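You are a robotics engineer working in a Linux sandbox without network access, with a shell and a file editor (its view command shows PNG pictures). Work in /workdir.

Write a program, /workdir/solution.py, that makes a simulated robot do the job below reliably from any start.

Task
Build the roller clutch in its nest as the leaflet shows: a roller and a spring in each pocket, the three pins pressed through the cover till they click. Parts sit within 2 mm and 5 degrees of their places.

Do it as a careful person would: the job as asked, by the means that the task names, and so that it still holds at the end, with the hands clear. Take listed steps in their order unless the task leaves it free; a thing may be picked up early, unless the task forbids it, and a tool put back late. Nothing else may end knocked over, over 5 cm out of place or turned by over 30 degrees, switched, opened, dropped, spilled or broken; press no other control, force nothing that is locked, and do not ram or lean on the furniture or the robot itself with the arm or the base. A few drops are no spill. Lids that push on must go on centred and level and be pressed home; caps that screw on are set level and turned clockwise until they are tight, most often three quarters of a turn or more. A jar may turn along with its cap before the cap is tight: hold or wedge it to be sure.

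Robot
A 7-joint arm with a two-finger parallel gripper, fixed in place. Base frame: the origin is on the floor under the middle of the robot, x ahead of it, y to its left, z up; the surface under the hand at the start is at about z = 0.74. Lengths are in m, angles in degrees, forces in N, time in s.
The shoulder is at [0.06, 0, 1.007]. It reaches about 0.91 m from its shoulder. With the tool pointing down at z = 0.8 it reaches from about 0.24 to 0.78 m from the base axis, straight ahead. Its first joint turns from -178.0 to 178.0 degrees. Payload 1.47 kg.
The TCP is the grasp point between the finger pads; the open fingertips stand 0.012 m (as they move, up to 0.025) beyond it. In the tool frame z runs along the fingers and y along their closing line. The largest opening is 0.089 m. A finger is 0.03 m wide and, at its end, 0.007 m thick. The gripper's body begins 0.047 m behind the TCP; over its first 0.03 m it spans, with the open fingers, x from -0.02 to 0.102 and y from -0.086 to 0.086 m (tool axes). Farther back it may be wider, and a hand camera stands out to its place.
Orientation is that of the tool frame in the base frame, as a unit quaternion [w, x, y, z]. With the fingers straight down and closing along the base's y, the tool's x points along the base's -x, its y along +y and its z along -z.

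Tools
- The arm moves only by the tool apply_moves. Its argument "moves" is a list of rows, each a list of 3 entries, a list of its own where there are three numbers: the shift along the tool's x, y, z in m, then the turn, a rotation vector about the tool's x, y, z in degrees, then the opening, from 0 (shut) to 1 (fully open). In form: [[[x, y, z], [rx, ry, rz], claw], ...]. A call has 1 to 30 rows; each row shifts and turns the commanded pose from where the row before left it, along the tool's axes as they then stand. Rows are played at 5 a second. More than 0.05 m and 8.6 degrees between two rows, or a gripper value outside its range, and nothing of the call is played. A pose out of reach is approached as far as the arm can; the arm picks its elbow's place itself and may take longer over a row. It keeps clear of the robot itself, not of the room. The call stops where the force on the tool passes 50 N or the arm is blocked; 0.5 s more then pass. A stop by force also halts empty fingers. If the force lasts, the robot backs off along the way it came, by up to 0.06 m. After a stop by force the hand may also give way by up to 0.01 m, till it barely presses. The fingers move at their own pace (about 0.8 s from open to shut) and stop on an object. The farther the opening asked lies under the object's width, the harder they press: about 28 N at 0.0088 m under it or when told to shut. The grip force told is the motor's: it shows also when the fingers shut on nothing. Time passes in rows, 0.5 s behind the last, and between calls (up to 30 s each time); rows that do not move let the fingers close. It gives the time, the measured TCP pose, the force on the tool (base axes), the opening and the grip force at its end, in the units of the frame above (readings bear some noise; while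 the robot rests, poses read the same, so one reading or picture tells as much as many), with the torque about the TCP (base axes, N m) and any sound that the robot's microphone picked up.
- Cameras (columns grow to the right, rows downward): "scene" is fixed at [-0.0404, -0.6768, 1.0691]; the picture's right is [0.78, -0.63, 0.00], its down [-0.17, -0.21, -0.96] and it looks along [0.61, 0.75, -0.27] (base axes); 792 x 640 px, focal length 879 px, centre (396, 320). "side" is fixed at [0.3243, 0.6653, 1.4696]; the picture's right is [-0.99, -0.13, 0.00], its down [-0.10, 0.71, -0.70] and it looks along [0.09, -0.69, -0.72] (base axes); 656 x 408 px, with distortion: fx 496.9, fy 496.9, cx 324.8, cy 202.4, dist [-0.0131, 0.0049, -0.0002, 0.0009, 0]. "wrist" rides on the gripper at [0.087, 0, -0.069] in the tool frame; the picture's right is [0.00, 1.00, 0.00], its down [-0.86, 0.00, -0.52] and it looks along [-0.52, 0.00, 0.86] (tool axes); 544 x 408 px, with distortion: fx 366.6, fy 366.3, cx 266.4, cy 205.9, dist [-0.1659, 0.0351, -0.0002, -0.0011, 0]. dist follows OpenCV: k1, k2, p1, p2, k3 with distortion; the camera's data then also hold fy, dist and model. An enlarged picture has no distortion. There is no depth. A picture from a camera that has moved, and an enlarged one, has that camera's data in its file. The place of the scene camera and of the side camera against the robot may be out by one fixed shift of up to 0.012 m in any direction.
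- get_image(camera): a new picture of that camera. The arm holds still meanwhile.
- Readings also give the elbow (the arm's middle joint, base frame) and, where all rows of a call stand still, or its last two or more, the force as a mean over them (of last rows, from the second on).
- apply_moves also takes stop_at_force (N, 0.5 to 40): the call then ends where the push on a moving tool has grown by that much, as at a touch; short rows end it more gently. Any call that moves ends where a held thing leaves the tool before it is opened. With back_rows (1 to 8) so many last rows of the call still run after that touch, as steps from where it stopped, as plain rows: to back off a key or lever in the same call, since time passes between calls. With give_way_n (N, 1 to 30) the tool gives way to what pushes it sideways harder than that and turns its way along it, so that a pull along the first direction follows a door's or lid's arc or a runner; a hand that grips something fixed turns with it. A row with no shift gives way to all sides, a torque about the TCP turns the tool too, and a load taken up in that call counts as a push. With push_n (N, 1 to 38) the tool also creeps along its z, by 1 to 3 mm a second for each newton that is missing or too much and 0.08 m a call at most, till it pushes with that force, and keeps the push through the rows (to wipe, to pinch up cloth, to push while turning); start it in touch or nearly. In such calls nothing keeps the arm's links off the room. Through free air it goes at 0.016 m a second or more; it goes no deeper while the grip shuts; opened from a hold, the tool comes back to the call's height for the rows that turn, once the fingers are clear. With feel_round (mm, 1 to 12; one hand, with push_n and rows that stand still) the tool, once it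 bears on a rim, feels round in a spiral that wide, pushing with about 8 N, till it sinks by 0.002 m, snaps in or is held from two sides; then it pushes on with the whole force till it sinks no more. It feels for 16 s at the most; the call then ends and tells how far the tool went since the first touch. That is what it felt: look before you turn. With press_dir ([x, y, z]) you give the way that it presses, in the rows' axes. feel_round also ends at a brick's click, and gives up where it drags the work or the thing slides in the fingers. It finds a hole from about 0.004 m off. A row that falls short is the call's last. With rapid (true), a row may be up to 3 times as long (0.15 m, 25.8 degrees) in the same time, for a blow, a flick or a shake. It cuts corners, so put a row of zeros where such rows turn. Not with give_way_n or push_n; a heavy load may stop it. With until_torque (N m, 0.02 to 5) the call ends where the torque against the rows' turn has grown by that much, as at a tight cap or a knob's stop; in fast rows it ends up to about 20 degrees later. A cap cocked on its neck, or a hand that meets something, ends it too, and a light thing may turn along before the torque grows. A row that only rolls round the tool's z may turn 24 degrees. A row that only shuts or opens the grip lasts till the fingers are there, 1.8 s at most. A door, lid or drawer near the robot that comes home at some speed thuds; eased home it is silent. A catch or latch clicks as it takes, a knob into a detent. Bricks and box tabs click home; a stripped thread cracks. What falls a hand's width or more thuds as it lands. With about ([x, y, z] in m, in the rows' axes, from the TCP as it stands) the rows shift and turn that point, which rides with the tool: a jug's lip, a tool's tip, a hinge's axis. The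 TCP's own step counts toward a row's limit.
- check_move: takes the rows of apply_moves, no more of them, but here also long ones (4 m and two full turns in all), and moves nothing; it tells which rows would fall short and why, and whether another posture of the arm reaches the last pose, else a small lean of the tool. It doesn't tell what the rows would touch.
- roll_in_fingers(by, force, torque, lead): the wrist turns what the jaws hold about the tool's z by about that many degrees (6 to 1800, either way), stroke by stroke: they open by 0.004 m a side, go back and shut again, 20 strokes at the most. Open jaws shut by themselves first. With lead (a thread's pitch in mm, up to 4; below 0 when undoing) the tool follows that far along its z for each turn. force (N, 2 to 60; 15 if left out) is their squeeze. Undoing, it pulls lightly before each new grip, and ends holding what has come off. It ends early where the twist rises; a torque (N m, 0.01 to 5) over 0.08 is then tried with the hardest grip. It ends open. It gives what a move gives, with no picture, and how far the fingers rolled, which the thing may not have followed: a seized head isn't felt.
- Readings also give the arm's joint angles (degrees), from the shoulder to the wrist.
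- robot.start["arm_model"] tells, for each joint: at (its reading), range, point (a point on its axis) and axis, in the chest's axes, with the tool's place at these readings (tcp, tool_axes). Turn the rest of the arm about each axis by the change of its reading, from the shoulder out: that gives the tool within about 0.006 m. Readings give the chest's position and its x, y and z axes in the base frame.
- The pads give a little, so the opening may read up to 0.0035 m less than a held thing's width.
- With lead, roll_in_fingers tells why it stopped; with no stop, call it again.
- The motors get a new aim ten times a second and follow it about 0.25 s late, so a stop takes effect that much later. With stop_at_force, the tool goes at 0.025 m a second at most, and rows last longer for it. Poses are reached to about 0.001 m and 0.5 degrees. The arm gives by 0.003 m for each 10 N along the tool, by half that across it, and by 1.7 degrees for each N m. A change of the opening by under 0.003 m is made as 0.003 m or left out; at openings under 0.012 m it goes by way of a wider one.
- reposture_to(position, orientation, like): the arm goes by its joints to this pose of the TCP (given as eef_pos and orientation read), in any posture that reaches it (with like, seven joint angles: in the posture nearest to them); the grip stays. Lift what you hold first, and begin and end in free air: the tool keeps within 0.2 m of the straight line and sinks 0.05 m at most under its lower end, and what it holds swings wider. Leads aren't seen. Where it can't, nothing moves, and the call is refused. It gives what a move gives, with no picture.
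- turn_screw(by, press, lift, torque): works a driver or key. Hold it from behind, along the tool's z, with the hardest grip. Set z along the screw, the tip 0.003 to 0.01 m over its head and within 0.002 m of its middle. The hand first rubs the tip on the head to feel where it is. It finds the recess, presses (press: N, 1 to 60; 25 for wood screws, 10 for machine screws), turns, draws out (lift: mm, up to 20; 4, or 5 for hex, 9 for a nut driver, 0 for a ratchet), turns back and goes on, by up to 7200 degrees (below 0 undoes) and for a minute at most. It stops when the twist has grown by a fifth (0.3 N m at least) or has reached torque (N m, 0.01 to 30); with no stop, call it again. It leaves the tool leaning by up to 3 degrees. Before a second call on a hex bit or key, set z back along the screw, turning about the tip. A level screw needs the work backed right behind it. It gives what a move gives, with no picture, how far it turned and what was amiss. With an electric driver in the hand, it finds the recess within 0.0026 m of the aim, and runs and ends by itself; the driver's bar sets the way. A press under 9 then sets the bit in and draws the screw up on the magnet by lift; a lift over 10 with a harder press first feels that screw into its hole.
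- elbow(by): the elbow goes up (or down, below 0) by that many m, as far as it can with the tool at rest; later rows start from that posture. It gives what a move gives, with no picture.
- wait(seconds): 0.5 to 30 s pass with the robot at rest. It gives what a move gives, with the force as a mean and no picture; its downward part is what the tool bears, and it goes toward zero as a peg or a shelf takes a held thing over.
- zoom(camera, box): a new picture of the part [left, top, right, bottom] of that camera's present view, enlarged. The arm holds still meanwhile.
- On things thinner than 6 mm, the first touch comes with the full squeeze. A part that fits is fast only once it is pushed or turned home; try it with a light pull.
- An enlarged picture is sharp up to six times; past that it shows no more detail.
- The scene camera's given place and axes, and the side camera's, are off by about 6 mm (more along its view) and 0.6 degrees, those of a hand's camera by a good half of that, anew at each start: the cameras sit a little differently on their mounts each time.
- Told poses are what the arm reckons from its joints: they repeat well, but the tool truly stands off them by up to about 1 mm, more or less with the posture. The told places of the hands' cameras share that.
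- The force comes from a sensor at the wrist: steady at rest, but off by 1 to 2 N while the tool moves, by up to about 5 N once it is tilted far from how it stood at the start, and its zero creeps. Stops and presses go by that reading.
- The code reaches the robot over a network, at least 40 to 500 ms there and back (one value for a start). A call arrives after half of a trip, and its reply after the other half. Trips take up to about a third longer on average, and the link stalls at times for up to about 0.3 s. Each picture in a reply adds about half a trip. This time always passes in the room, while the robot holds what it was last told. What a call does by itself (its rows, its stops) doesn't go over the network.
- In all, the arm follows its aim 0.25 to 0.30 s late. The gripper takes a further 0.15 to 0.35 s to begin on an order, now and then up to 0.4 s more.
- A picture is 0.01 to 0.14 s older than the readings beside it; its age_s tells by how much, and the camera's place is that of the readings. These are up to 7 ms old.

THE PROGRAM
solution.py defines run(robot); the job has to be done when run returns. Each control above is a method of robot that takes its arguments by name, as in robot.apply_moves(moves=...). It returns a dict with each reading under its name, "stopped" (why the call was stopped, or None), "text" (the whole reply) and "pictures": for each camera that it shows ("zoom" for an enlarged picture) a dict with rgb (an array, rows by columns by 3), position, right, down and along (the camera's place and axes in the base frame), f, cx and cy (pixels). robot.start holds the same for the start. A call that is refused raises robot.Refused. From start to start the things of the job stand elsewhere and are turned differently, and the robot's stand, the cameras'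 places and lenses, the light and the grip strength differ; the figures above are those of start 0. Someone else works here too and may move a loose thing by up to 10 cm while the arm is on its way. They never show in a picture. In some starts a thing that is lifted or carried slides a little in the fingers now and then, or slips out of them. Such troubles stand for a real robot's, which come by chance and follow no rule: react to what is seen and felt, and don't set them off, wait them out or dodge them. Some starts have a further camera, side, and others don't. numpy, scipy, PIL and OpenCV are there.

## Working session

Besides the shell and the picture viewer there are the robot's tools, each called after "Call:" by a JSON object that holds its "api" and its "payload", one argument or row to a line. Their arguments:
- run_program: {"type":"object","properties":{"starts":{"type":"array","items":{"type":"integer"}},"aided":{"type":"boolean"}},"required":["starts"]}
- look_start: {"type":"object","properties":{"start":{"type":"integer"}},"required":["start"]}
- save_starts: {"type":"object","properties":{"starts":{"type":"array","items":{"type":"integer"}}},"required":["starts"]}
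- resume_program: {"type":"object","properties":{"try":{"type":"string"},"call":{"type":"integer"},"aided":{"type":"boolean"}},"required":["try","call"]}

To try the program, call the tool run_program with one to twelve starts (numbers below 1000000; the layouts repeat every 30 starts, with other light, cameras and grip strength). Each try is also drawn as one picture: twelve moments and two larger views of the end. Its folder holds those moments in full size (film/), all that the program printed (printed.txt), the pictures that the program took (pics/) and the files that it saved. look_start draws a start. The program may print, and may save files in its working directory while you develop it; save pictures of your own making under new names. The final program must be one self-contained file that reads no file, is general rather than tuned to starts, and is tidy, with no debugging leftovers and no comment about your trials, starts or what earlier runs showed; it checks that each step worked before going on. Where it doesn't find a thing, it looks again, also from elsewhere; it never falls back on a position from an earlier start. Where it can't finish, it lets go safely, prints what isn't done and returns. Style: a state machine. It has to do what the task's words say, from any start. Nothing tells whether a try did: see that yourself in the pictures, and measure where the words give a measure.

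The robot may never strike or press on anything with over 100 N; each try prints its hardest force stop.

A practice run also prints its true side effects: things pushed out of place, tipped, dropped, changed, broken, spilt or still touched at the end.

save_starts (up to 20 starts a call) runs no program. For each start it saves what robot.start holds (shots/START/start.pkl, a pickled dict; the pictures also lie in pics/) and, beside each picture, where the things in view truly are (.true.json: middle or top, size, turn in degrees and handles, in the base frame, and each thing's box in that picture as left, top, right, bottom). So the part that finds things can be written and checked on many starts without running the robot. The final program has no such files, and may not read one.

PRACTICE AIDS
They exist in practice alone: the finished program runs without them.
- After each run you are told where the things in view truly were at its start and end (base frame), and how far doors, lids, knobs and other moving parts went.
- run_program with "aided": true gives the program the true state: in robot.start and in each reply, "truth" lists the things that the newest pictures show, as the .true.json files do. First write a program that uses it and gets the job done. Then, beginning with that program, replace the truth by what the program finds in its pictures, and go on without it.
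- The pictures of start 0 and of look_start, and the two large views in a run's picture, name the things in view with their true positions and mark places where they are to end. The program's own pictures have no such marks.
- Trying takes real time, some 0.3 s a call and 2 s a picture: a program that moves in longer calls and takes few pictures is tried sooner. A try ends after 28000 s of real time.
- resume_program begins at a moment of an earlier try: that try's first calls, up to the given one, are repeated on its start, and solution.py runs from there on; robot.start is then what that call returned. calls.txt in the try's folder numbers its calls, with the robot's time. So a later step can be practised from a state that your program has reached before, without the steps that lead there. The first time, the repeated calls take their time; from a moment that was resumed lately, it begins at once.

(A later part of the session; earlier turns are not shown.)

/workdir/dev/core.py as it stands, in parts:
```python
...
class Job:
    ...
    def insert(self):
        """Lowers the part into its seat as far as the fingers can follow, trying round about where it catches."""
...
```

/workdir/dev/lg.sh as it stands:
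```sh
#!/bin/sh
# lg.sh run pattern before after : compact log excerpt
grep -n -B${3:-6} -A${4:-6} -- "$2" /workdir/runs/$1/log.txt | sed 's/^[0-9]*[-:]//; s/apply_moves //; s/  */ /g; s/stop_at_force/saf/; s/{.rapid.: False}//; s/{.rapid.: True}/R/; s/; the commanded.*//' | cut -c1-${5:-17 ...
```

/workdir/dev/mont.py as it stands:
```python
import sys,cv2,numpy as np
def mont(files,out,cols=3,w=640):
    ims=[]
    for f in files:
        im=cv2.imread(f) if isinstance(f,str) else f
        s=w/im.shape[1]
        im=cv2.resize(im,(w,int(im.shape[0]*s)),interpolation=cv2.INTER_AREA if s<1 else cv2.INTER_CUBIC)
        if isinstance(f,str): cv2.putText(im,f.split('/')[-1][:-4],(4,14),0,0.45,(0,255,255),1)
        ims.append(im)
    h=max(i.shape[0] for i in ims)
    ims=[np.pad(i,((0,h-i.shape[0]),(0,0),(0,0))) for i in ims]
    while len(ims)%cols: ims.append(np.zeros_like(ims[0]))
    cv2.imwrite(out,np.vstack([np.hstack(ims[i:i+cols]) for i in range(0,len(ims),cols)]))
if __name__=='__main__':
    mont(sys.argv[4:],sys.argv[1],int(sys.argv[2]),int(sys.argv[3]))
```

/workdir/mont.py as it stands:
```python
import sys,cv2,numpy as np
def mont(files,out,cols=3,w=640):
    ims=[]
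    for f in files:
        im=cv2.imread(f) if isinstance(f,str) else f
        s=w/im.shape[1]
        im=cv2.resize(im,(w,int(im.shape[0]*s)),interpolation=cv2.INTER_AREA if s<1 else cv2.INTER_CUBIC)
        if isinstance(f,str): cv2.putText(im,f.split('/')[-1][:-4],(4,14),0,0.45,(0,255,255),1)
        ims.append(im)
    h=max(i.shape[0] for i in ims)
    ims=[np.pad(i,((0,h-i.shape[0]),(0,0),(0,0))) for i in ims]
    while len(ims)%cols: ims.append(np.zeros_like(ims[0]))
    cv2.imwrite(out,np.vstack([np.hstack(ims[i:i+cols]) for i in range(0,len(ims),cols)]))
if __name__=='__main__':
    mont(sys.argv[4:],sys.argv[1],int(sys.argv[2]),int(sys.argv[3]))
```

View /workdir/pics/a.png

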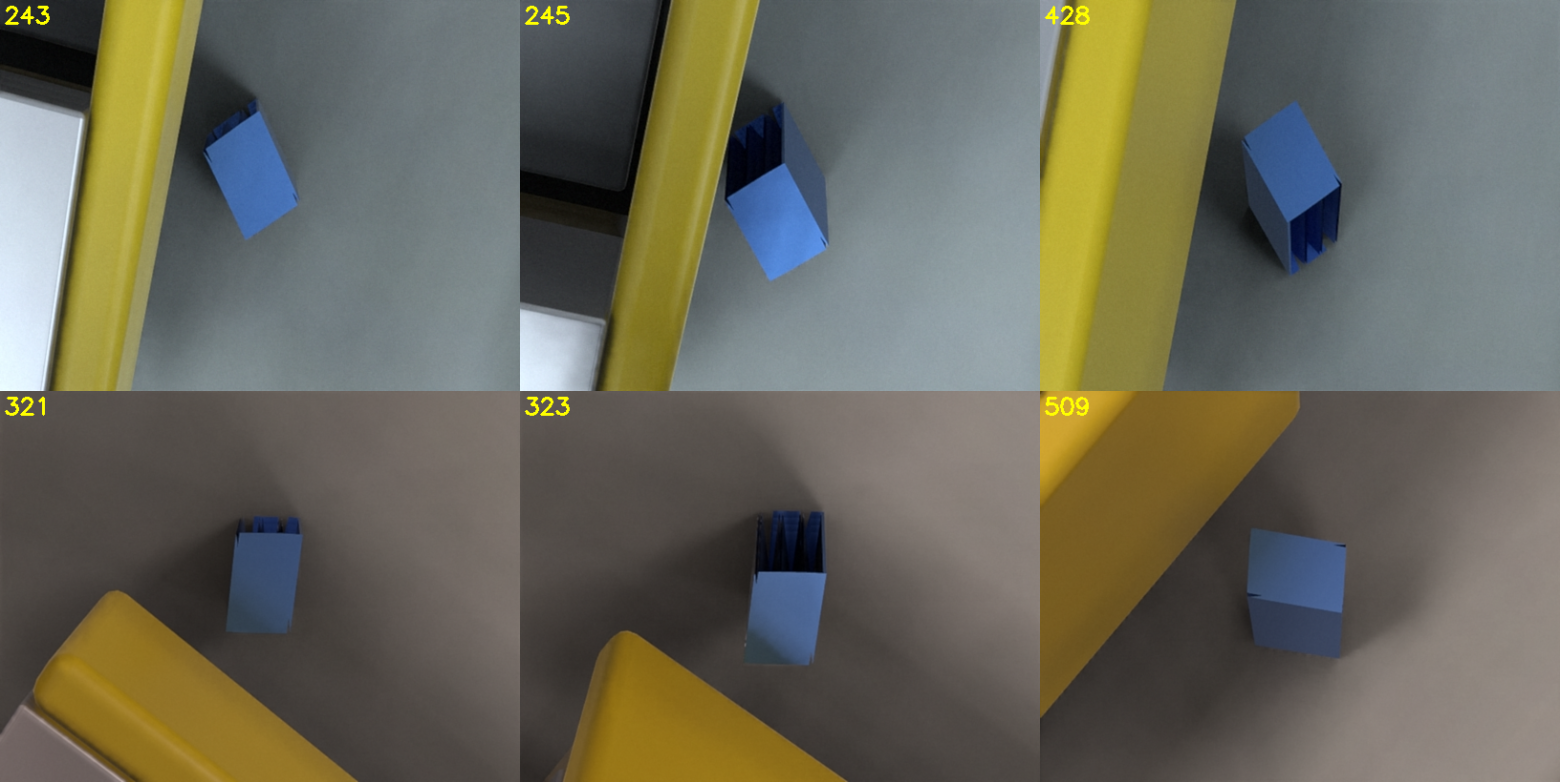

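View /workdir/pics/b.png

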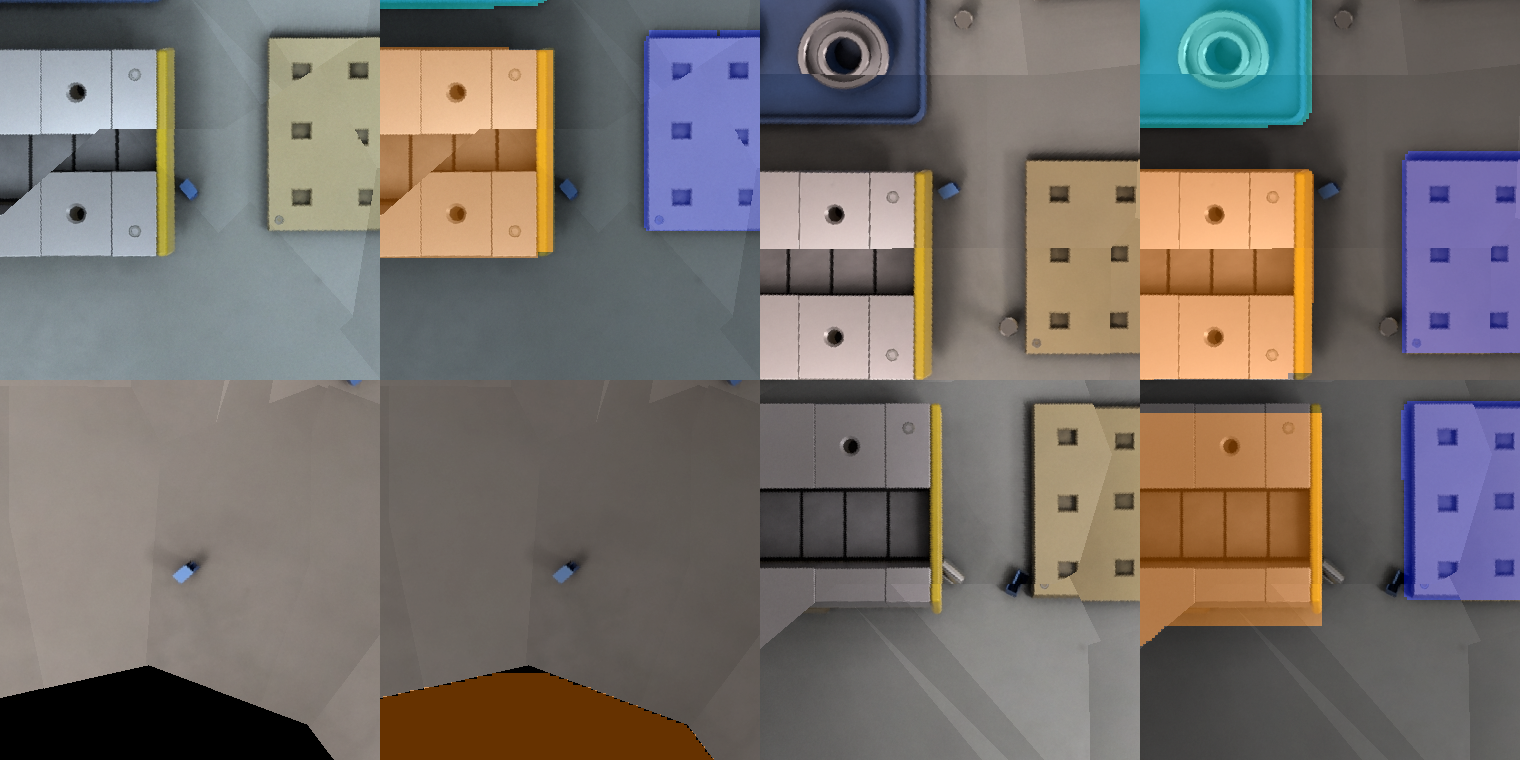

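```bash
cd /workdir && grep -n '^carry #[0-9]* cover' runs/023_start23/log.txt; dev/lg.sh 023_start23 '^carry #[0-9]* cover' 4 78 140 | sed 's/J\[.*\]//' | grep -v 'inspect\|grasp' | head -80
```

```text
557:carry #516 cover14
pick #513 cover14
 #514 t757.7 n5 R p[574.6 -58.5 40.5] e[-0.4 0.1 -0.4] w67.2 F[-0.4, 0.4, -0.1]  
 #515 t759.8 n7 {'saf': 4} p[575.1 -58.9 30.4] e[ 0. -0.3 0.3] w67.2 F[-0.6, 0.6, -0.3]  
 #516 t762.1 n3 p[575.1 -58.6 30.6] e[ 0. -0. 0.5] w55.7 F[-0.7, 0.6, 1.0]  
carry #516 cover14
 #517 t765.7 n14  p[569.3 119.4 100.4] e[ 1. 0.1 -0.2] w54.9 F[-0.3, 0.2, -4.0]  
 held exp[-0.07 0. 30.59] dfoot[0.81 0.05 0.2 ] dmid[0.77 0.08 0.2 ] rot[ 0.17 0.27 -0.15] s0.48 true[ 0.3 -0.7 1. ] t0
insert #518 cover14
 #519 t767.4 n3  p[568.8 118.9 91.2] e[ 0.5 -0.4 0.1] w54.9 F[-0.5, 0.3, -4.0]  
 #520 t769.2 n16 {'saf': 4} p[568.7 119. 87.3] e[ 0.3 -0.2 13.7] w54.9 F[-0.5, 0.3, -3.5]  stopped in row 6: t
 #521 t770.6 n3 p[568.6 119.1 86.3] e[-0.1 0.1 0.5] w54.9 F[-0.6, 0.3, -3.7]  
 #522 t772.0 n3 p[568.5 119.1 85. ] e[-0.1 0. 0.7] w54.9 F[-0.5, 0.4, -3.9]  
 #523 t773.4 n3 p[568.6 119. 83.3] e[ 0. -0.1 0.5] w54.9 F[-0.6, 0.2, -3.8]  
 #524 t774.7 n3 p[568.7 119. 81.6] e[ 0.2 -0.2 0.3] w54.9 F[-0.5, 0.4, -3.7]  
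 #525 t776.0 n3 p[568.5 118.7 80.7] e[-0. -0.5 0.9] w54.9 F[-0.2, 0.3, -3.8]  
 #526 t777.5 n3 p[568.5 119. 78.6] e[-0. -0.2 0.3] w54.9 F[-0.5, 0.3, -3.8]  
 #527 t778.9 n3 p[568.4 119. 77.5] e[-0. -0.3 0.7] w54.9 F[-0.6, 0.5, -3.6]  
 #528 t780.2 n3 p[568.3 119.3 76. ] e[-0.1 -0. 0.7] w54.9 F[-0.8, 0.1, -2.7]  
 #529 t781.6 n3 p[568.8 119.3 76.1] e[0.5 0. 2.3] w54.9 F[0.4, 0.2, 0.4]  
 #530 t782.9 n3 p[568.4 119.4 76.1] e[0.3 0.2 3.8] w54.9 F[-0.7, 1.3, 3.4]  
 #531 t784.3 n3 p[568.6 119.5 76. ] e[0.4 0.1 5.2] w54.9 F[-2.6, 0.1, 6.2]  
 #532 t785.6 n3 p[568.7 119.6 75.9] e[1. 0.3 6.6] w54.9 F[-2.1, -0.7, 8.5]  
 #533 t787.0 n3 p[568.7 119.6 75.9] e[1.4 0.5 8.1] w54.9 F[-3.2, -1.0, 10.4]  
 #534 t788.3 n3 p[568.7 119.6 75.9] e[1.9 0.8 8.1] w54.9 F[-1.2, 0.0, 9.8]  
 #535 t790.6 n3 p[567.9 119.5 75.9] e[1.1 0.7 8.1] w54.9 F[-0.7, 0.3, -2.9]  
 #536 t792.5 n3 p[568.4 119.5 76.2] e[1.6 0.7 8.4] w56.0 F[-0.7, 0.4, 0.1]  
 #537 t794.3 n3 p[568.4 119.5 76.1] e[1.6 0.7 8.3] w61.9 F[-0.7, 0.5, -0.1]  
 #538 t795.4 n2  p[566.5 118.9 92.9] e[-0.3 0.1 0.6] w61.9 F[-0.4, 0.4, -0.2]  
 reached 45.3 offset [0. 0.] slant 0
press #538 cover14
 #539 t797.4 n3 p[566.5 118.9 92.8] e[-0.2 0.1 0.3] w42.0 F[-0.2, 0.5, -0.1]  
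 #540 t799.4 n6 R p[568.4 119. 104.1] e[ 0.1 -0.2 0.9] w42.0 F[-0.3, 0.4, -0.2]  
 #541 t801.6 n7 {'saf': 4} p[568.3 119.7 89.3] e[-0. 0.5 -0. ] w42.0 F[-0.5, 0.5, 0.0]  
 #542 t804.0 n9 {'saf': 4} p[568.4 119.4 85.3] e[0.1 0.2 3. ] w42.0 F[-1.0, 0.0, 1.0]  stopped in row 9: the fo
 #543 t805.2 n2  p[568.7 118.8 109.8] e[ 0.4 -0.4 -0.5] w42.0 F[-0.6, 0.4, -0.3]  
 proud 0.0 clicks 0
check #543 cover14
 #544 t806.6 n3 R p[510.1 105.2 109.9] e[-0.1 -0.4 -0.2] w26.0 F[-0.4, 0.3, 0.2]  
 seat cover14 1 d[ 0.6 0.1 -0.2] y0.0 s0.58 true[0.6 0.6 0.5] y-34 t0
 housing [568.42 119.81] yaw89.99 z-0.2 s0.58
approach #545 pin15
 #546 t809.4 n8 R p[ 407.9 -148.7 78.9] e[ 0. -0. -0.2] w26.0 F[-0.4, 0.7, -0.2]  
 #548 t811.4 n5 R p[ 449.9 -163.9 64.9] e[0.2 0. 0.3] w26.0 F[-0.5, 0.5, 0.0]  
pick #549 pin15
 #550 t814.2 n7 R p[ 476.4 -173.1 54. ] e[-0.1 0.1 -0.5] w22.1 F[-0.3, 0.4, -0.1]  
 #551 t816.3 n7 {'saf': 4} p[ 476.9 -172.9 42.9] e[ 0.4 0.3 -0.6] w22.1 F[-0.4, 0.2, 0.2]  
 #552 t818.1 n3 p[ 476.7 -172.9 44. ] e[0.2 0.3 0.5] w12.0 F[-0.3, 0.4, 0.3]  
carry #552 pin15
 #553 t824.4 n28  p[586.3 163.8 106.5] e[0.2 0.2 0.5] w12.0 F[-0.7, 0.4, -0.4]  
 housing [568.52 119.76] yaw89.53 z0.0 s0.50
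 held exp[-5.25 0.03 43.97] dfoot[-0.42 0.61 0.01] dmid[-0.35 0.38 0.01] rot[-1.05 -0.35 -0.25] s0.71 true[ 0.1 0.5 -0.3] t2
insert #555 pin15
 #556 t826.5 n3  p[586. 163.5 96.8] e[-0.6 0.1 0.3] w12.0 F[-0.5, 0.4, -0.3]  
 #557 t828.3 n18 {'saf': 4} p[586.6 163.4 94.1] e[ 0. -0. 17.1] w12.0 F[-0.3, 0.5, 0.1]  stopped in row 6: the 
 #558 t829.7 n3 p[586.7 163.4 94.1] e[ 0.1 -0. 1.5] w12.0 F[-0.5, 0.3, 2.4]  
 #559 t831.0 n3 p[586.8 163.5 94.1] e[0.3 0.1 3. ] w12.0 F[-2.1, -0.1, 6.0]  
 #560 t832.4 n3 p[587. 163.6 94.1] e[0.8 0.2 4.5] w12.0 F[-1.4, 0.4, 7.1]  
 #561 t833.8 n3 p[587.2 163.7 93.9] e[1.2 0.3 5.8] w12.0 F[-2.2, -0.1, 9.8]  
 #562 t835.1 n3 p[587.2 163.9 93.8] e[1.6 0.6 7.2] w12.0 F[-1.4, -0.4, 10.8]  
 #563 t836.5 n3 p[587.7 164.8 93.4] e[2.3 1.6 8.3] w12.0 F[-1.7, 0.5, 12.7]  
 #564 t837.8 n3 p[587.9 165.4 92.5] e[2.8 2.2 8.9] w12.0 F[-1.9, 1.2, 13.8]  
 #565 t839.0 n2  p[585.5 163.5 96.1] e[ 0.4 0.3 -0.4] w12.0 F[-0.4, 0.3, -0.3]  
 #566 t840.3 n3  p[586.4 163.9 96.2] e[-0.5 -0.3 -0.3] w12.0 F[-0.7, 0.4, -0.2]  
 #567 t842.4 n18 {'saf': 4} p[587.3 164.5 92.2] e[ 0.4 0.3 15.2] w12.0 F[-0.9, 0.5, -0.1]  stopped in row 7: th
 #568 t843.8 n3 p[587.1 164.4 92.1] e[-0.1 -0.1 1.4] w12.0 F[-1.7, 0.2, 3.6]  
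 #569 t845.1 n3 p[587.2 164.5 92.1] e[0.1 0. 2.9] w12.0 F[-2.3, 0.1, 5.2]  
 #570 t846.5 n3 p[587.3 164.5 92.1] e[0.6 0.1 4.4] w12.0 F[-2.0, 0.7, 6.3]  
 #571 t847.9 n3 p[587.5 164.8 92.1] e[1.1 0.3 5.9] w12.0 F[-2.2, -0.3, 9.0]  
 #572 t849.3 n3 p[587.7 165. 92. ] e[1.6 0.7 7.3] w12.0 F[-1.8, -0.1, 10.1]  
 #573 t850.6 n3 p[587.5 165. 91.9] e[1.7 0.8 8.7] w12.0 F[-1.5, 0.4, 12.7]  
 #574 t852.0 n3 p[587.6 165.5 91.2] e[2. 1.3 9.5] w12.0 F[-1.7, 0.4, 13.0]  
 #575 t853.3 n3 p[587.7 164.7 89.3] e[2.3 0.5 9.1] w12.0 F[-1.5, 0.8, 13.2]  
 #576 t854.7 n3 p[587.8 165.5 87.6] e[2.6 1.2 8.9] w12.0 F[-1.1, 0.5, 13.1]  
 #577 t856.0 n3 p[587.5 165.2 86.6] e[2.5 1. 9.4] w12.0 F[-0.4, 0.4, 12.9]  
 #578 t857.4 n3 p[587.8 165.3 84.5] e[2.8 1. 8.8] w11.5 F[-1.0, 0.2, 12.9]  
 #579 t859.1 n3 p[588.2 165.8 84.6] e[3.2 1.5 8.9] w11.5 F[-0.6, 0.2, 0.6]  
 #580 t861.1 n3 p[587.8 165.8 84.7] e[2.8 1.5 9. ] w12.3 F[-0.5, 0.3, 0.2]  
 #581 t862.6 n3 p[587.8 165.7 84.7] e[2.8 1.4 9. ] w18.5 F[-0.6, 0.4, 0.2]  
 #582 t863.9 n2  p[584.6 164.4 94.7] e[-0.4 0.2 -0.1] w18.5 F[-0.8, 0.4, -0.2]  
 reached 40.5 offset [ 0.8 -0. ] slant 0
```

```bash
cd /workdir; grep -n -E 'inspect cover|seat cover' runs/023_start*/log.txt runs/018_start*/log.txt | sed 's/runs\///; s/\/log.txt:[0-9]*:/ /; s/  */ /g; s/foot.*true\[.*\] y/ true y/' | cut -c1-110; ls runs/023_start23/o05{0,1}*; python3 - <<'E'
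import glob,sys; sys.path.insert(0,'/workdir/dev')
from mont import mont; import cv2
fs=sorted(glob.glob('/workdir/runs/023_start23/o051*'))[-3:]
mont([cv2.imread(f) for f in fs],'/workdir/pics/a.png',3,520); print(fs)
E
```

```text
023_start1 inspect cover [398.9 107.7 8.2] y10 t0 s0.78  true y-28.0 t0
023_start1 seat cover14 1 d[-0.1 -0.9 0.1] y-0.5 s0.62 true[ 0.4 -2.1 0.5] y-38 t0
023_start15 inspect cover [680.8 -74.9 8. ] y43 t0 s0.59  true y5.0 t0
023_start15 seat cover14 1 d[ 1.1 -0.6 -0.4] y0.1 s0.58 true[ 0.8 -1.1 0.5] y-39 t0
023_start23 inspect cover [575. -58.6 7.7] y12 t0 s0.77  true y-26.0 t0
023_start23 seat cover14 1 d[ 0.6 0.1 -0.2] y0.0 s0.58 true[0.6 0.6 0.5] y-34 t0
023_start25 inspect cover [531.3 -94. 8. ] y13 t0 s0.61  true y96.0 t0
023_start25 seat cover14 1 d[ 0.2 -0.3 0. ] y0.7 s0.66 true[1.3 0.4 0.5] y-38 t0
023_start26 inspect cover [397.7 -42.1 6.4] y15 t0 s0.65  true y97.0 t0
023_start26 seat cover14 1 d[ 0.1 -0.6 -1.2] y0.1 s0.63 true[-0.6 0.1 0.5] y-39 t0
023_start27 inspect cover [ 643.8 -166.3 7.7] y51 t0 s0.71  true y13.0 t0
023_start27 seat cover14 1 d[ 0.5 -0.7 -0.5] y0.8 s0.60 true[-0.5 -0.4 0.5] y-38 t0
023_start29 inspect cover [583.1 -50.2 8.1] y16 t0 s0.70  true y99.0 t0
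023_start29 seat cover14 1 d[ 1. 0.1 -0. ] y0.6 s0.65 true[ 1.5 -0.3 0.5] y-38 t0
018_start11 inspect cover [673.9 53.9 7.9] y37 t0 s0.57  true y119.0 t0
018_start11 seat cover14 0 d[ 1.4 -1. -0.9] y-0.6 s0.18
018_start11 inspect cover [585.2 17.8 7.7] y37 t0 s0.64  true y119.0 t0
018_start11 seat cover14 1 d[ 0.9 0. -0.2] y-0.1 s0.61 true[0.4 0.5 0.5] y-37 t0
018_start12 inspect cover [663.2 -8.8 6.4] y1 t0 s0.69  true y-156.0 t0
018_start12 seat cover14 1 d[ 0.8 -0.6 -1.6] y-0.5 s0.64 true[0.1 0.1 0.5] y-38 t0
018_start14 inspect cover [608.5 -16.3 8.2] y103 t0 s0.69  true y-55.0 t0
018_start14 seat cover14 1 d[-0.3 -0.8 -0.5] y-0.8 s0.59 true[ 0.1 -0.9 0.5] y-37 t0
018_start15 inspect cover [680.5 -75.1 8. ] y43 t0 s0.57  true y5.0 t0
018_start15 seat cover14 0 d[-1. -2.1 -0.3] y-0.6 s0.16
018_start15 inspect cover [601.3 -69.7 8.1] y56 t0 s0.63  true y18.0 t0
018_start15 seat cover14 1 d[ 0.9 -1. -0.1] y-0.1 s0.60 true[-0. -1.4 0.5] y-37 t0
018_start16 inspect cover [ 431.8 -353.2 7.7] y60 t0 s0.66  true y141.0 t0
018_start16 seat cover14 1 d[-0.7 -0.7 -0.3] y-0.7 s0.59 true[-0.2 -0.1 0.5] y-38 t0
018_start17 inspect cover [ 702.8 -128.3 7.8] y54 t0 s0.67  true y16.0 t0
018_start17 seat cover14 1 d[ 0.2 -1. -0.4] y-0.1 s0.61 true[ 0.3 -1.8 0.5] y-39 t0
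018_start18 inspect cover [ 666.8 -168.2 7.7] y68 t0 s0.78  true y150.0 t0
018_start18 seat cover14 1 d[ 0.2 -1. 0.1] y0.0 s0.65 true[ 0.8 -0.7 0.5] y-39 t0
018_start19 inspect cover [ 574.2 -355.9 7.4] y44 t0 s0.68  true y-114.0 t0
018_start19 seat cover14 1 d[ 0.2 -0.9 -0.8] y-0.7 s0.69 true[ 0.3 -0.6 0.5] y-38 t0
018_start6 inspect cover [623.3 -62.9 8.7] y16 t0 s0.59  true y-143.0 t0
018_start6 seat cover14 1 d[ 0.2 -0.4 0.1] y0.7 s0.61 true[ 0.4 -0.1 0.5] y-38 t0
runs/023_start23/o0513_part0.jpg
runs/023_start23/o0513_part1.jpg
runs/023_start23/o0518_held.jpg
['/workdir/runs/023_start23/o0513_part0.jpg', '/workdir/runs/023_start23/o0513_part1.jpg', '/workdir/runs/023_start23/o0518_held.jpg']ls: cannot access 'runs/023_start23/o050*': No such file or directory
```

```bash
cd /workdir && wc -l src/*.py dev/dbg.py && cat src/a_head.py src/b_shapes.py
```

```text
   95 src/a_head.py
  109 src/b_shapes.py
  174 src/c_vision.py
  211 src/d_arm.py
  164 src/e_find.py
  222 src/f_map.py
  218 src/g_plan.py
  586 src/h_job.py
  132 dev/dbg.py
 1911 total
"""Builds the roller clutch in its nest: ring, race, six rollers, six springs, cover, three pins.

Everything is found with the wrist camera, by laying edge models of the parts over its pictures.
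Lengths are in mm and angles in degrees; z is counted from the bench top.
"""
from copy import copy
from dataclasses import dataclass
from functools import lru_cache
from itertools import product

import cv2
import numpy as np
from scipy import ndimage
from scipy.optimize import least_squares
from scipy.spatial.transform import Rotation

ROUGH_BENCH = np.array([0.0, 0.0, 740.0])
SHOULDER = np.array([60.0, 0.0, 267.0])
UP = np.array([0.0, 0.0, 1.0])


# ---------------------------------------------------------------- geometry

def vec(*values):
    return np.array(values, float)


def turn(x=0.0, y=0.0, z=0.0):
    """Rotation matrix of a rotation vector."""
    return cv2.Rodrigues(np.radians(vec(x, y, z)))[0]


def wrap(angle, period=360.0):
    return (angle + period / 2) % period - period / 2


def heading(v):
    return np.degrees(np.arctan2(v[1], v[0]))


def toward(angle):
    return vec(np.cos(np.radians(angle)), np.sin(np.radians(angle)), 0)


def apart(a, b):
    """Distance in the plane of the bench."""
    return np.hypot(a[0] - b[0], a[1] - b[1])


class Pose:
    """A rigid placement; `a @ b` chains two of them and `a(points)` maps points."""

    def __init__(self, p=(0, 0, 0), axes=np.eye(3)):
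        self.p, self.axes = np.array(p, float), axes

    def __call__(self, points):
        return np.asarray(points, float) @ self.axes.T + self.p

    def __matmul__(self, other):
        return Pose(self(other.p), self.axes @ other.axes)

    def inverse(self):
        return Pose(-self.p @ self.axes, self.axes.T)

    def shifted(self, by):
        return Pose(self.p + by, self.axes)

    @property
    def yaw(self):
        return heading(self.axes[:, 0])

    @property
    def tilt(self):
        return np.degrees(np.arccos(np.clip(self.axes[2, 2], -1, 1)))


def tool_pose(p, yaw, pitch=0.0, roll=0.0):
    """Fingers down, camera side toward `yaw`; a positive pitch swings the fingertips that way."""
    return Pose(p, turn(z=yaw) @ turn(y=-pitch) @ turn(x=180 + roll))


def tool_angles(pose):
    """Yaw, pitch and roll as `tool_pose` takes them."""
    axes = pose.axes
    return pose.yaw, np.degrees(np.arcsin(axes[2, 0])), np.degrees(np.arctan2(-axes[2, 1], -axes[2, 2]))


def bearing(p):
    return heading(p - SHOULDER)


def around_shoulder(radius, angle, z):
    return vec(SHOULDER[0], SHOULDER[1], z) + radius * toward(angle)


# ---------------------------------------------------------------- models of the parts

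def circle(radius, z, centre=(0, 0), count=None):
    """Points on a level circle, each followed by its tangent."""
    a = np.linspace(0, 2 * np.pi, count or int(16 + 2 * radius), endpoint=False)
    return np.c_[centre[0] + radius * np.cos(a), centre[1] + radius * np.sin(a), z + 0 * a, -np.sin(a), np.cos(a), 0 * a]


def line(a, b):
    """Points on a straight edge, each followed by its tangent."""
    a, b = vec(*a), vec(*b)
    length = np.linalg.norm(b - a)
    t = np.linspace(0, 1, int(length / 1.5) + 3)[1:-1, None]
    return np.c_[a + t * (b - a), np.tile((b - a) / length, (len(t), 1))]


class Shape:
    """A solid swept round its z axis, with the edges that it shows in a picture."""
    RAY = vec(0.5, 1, 2, 3.5, 5.5, 8, 11, 15, 20, 26, 33, 42)

    def __init__(self, profile, edges, walls=()):
        self.edges, self.walls = np.vstack(edges), walls
        self.radius, self.height = np.max(profile, axis=0)
        self.middle = vec(0, 0, self.height / 2)
        self.hull = np.vstack([circle(r, z, count=24)[:, :3] for r, z in profile])
        solid = np.zeros((int(self.height * 10) + 5, int(self.radius * 10) + 5), np.uint8)
        cv2.fillPoly(solid, [np.int32(np.array(profile) * 10)], 1)
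        solid[0] = 0
        self.solid = cv2.erode(solid, np.ones((5, 5), np.uint8)) > 0

    def radial(self, points):
        return np.hypot(points[..., 0], points[..., 1])

    def outline(self, eye):
        """The edges seen from `eye` (in the part's frame), flanks of round walls included."""
        edges = [self.edges]
        for radius, low, high in self.walls:
            if np.hypot(*eye[:2]) > 2 * radius:
                spread = np.degrees(np.arccos(radius / np.hypot(*eye[:2])))
                for side in (-spread, spread):
                    foot = radius * toward(heading(eye) + side)
                    edges.append(line(foot + low * UP, foot + high * UP))
        edges = np.vstack(edges)
        sight = eye - edges[:, :3]
        sight /= np.linalg.norm(sight, axis=1, keepdims=True)
        probes = edges[:, None, :3] + sight[:, None] * self.RAY[:, None]
        rows = np.clip(probes[..., 2] * 10, 0, self.solid.shape[0] - 1).astype(int)
        columns = np.clip(self.radial(probes) * 10, 0, self.solid.shape[1] - 1).astype(int)
        end_on = np.abs((sight * edges[:, 3:]).sum(1)) > 0.97
        return edges[~self.solid[rows, columns].any(1) & ~end_on]


class SpringShape(Shape):
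    """The folded strip fills a prism whose long faces are slightly slanted."""
    HALF_LENGTH, HALF_WIDTH, SLANT, HEIGHT = 5.36, 3.84, -0.113, 19.0

    def __init__(self, end_only=False):
        a, b, h = self.HALF_LENGTH, self.HALF_WIDTH, self.HEIGHT
        corners = [(x, y + self.SLANT * x) for x, y in ((a, b), (-a, b), (-a, -b), (a, -b))]
        edges = []
        for first, second in zip(corners, corners[1:] + corners[:1]):
            edges.append(line((*first, h), (*second, h)))
            if not end_only:
                edges += [line((*first, 0), (*second, 0)), line((*first, 0), (*first, h))]
        super().__init__([(0, 0), (a, 0), (a, h), (0, h)], edges)
        self.hull = np.array(list(product((-5.25, 5.25), (-4.35, 4.35), (0, h))))

    def radial(self, points):
        across = np.abs(points[..., 1] - self.SLANT * points[..., 0]) * self.HALF_LENGTH / self.HALF_WIDTH
        return np.maximum(np.abs(points[..., 0]), across)


def turned(profile, rims, walls, more=()):
    return Shape(profile, [circle(*rim) for rim in rims] + list(more), walls)


HOUSING_TOP, POCKET_FLOOR, RING_SEAT, PLATE_TOP, COVER_PLATE = 44.0, 24.0, 16.0, 12.0, 6.0
PIN_CIRCLE, FIRST_HOLE, SPRING_PLACE, POCKET_END = 42.17, -22.05, 11.0, 15.85


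def housing_shape():
    pocket = [(25, -7.29), (37.4, -7.29), (38.03, 6.55), (36.97, 16.65), (24.21, 16.65), (24.21, 9)]
    rim = np.vstack([line((*a, HOUSING_TOP), (*b, HOUSING_TOP)) for a, b in zip(pocket, pocket[1:])])
    pockets = [(rim.reshape(-1, 3) @ turn(z=60 * k).T).reshape(-1, 6) for k in range(6)]
    holes = [circle(3.9, HOUSING_TOP, PIN_CIRCLE * toward(FIRST_HOLE + 120 * k)) for k in range(3)]
    profile = [(25, PLATE_TOP), (50, PLATE_TOP), (50, HOUSING_TOP), (25, HOUSING_TOP)]
    return turned(profile, [(49.75, HOUSING_TOP)], [], pockets + holes)


SHAPES = {
    "housing": housing_shape(),
    "ring": turned([(17, 0), (24, 0), (24, 7.4), (23.4, 8), (17.6, 8), (17, 7.4)],
                   [(23.4, 8), (17.6, 8), (24, 7.4), (17, 7.4), (24, 0.5)], []),
    "race": turned([(17, 0), (24, 0), (24, 19.4), (23.4, 20), (21, 20), (21, 32.5), (19.5, 34), (17.8, 34), (17, 33.2)],
                   [(19.5, 34), (17.8, 34), (21, 32.5), (17, 33.2), (23.4, 20), (24, 0.5), (23.3, 0), (17.8, 0)],
                   [(24, 1, 19), (21, 21, 32)]),
    "cover": turned([(21.3, 0), (50.5, 0), (50.5, 5.4), (50, 6), (28.3, 6), (28.3, 16.3), (27.6, 17), (22, 17), (21.3, 16.3)],
                    [(50, 6), (27.6, 17), (22, 17)], [],
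                    [circle(3.9, 6, PIN_CIRCLE * toward(120 * k)) for k in range(3)]),
    "roller": turned([(0, 0), (5.2, 0), (6, 0.8), (6, 18.2), (5.2, 19), (0, 19)],
                     [(5.2, 19), (6, 18.2), (6, 0.8), (5.2, 0)], [(6, 1, 18)]),
    "spring": SpringShape(),
    "spring end": SpringShape(end_only=True),
    "roller end": turned([(0, 18), (6, 18), (5.2, 19), (0, 19)], [], [], [circle(5.2, 19, count=60)]),
    "pin": turned([(0, 0), (2.4, 0), (3, 0.6), (3, 16), (6, 16), (6, 24), (5, 25), (0, 25)],
                  [(5, 25), (6, 24), (6, 16), (3, 0.6)], [(6, 16, 24), (3, 1, 16)]),
}
```

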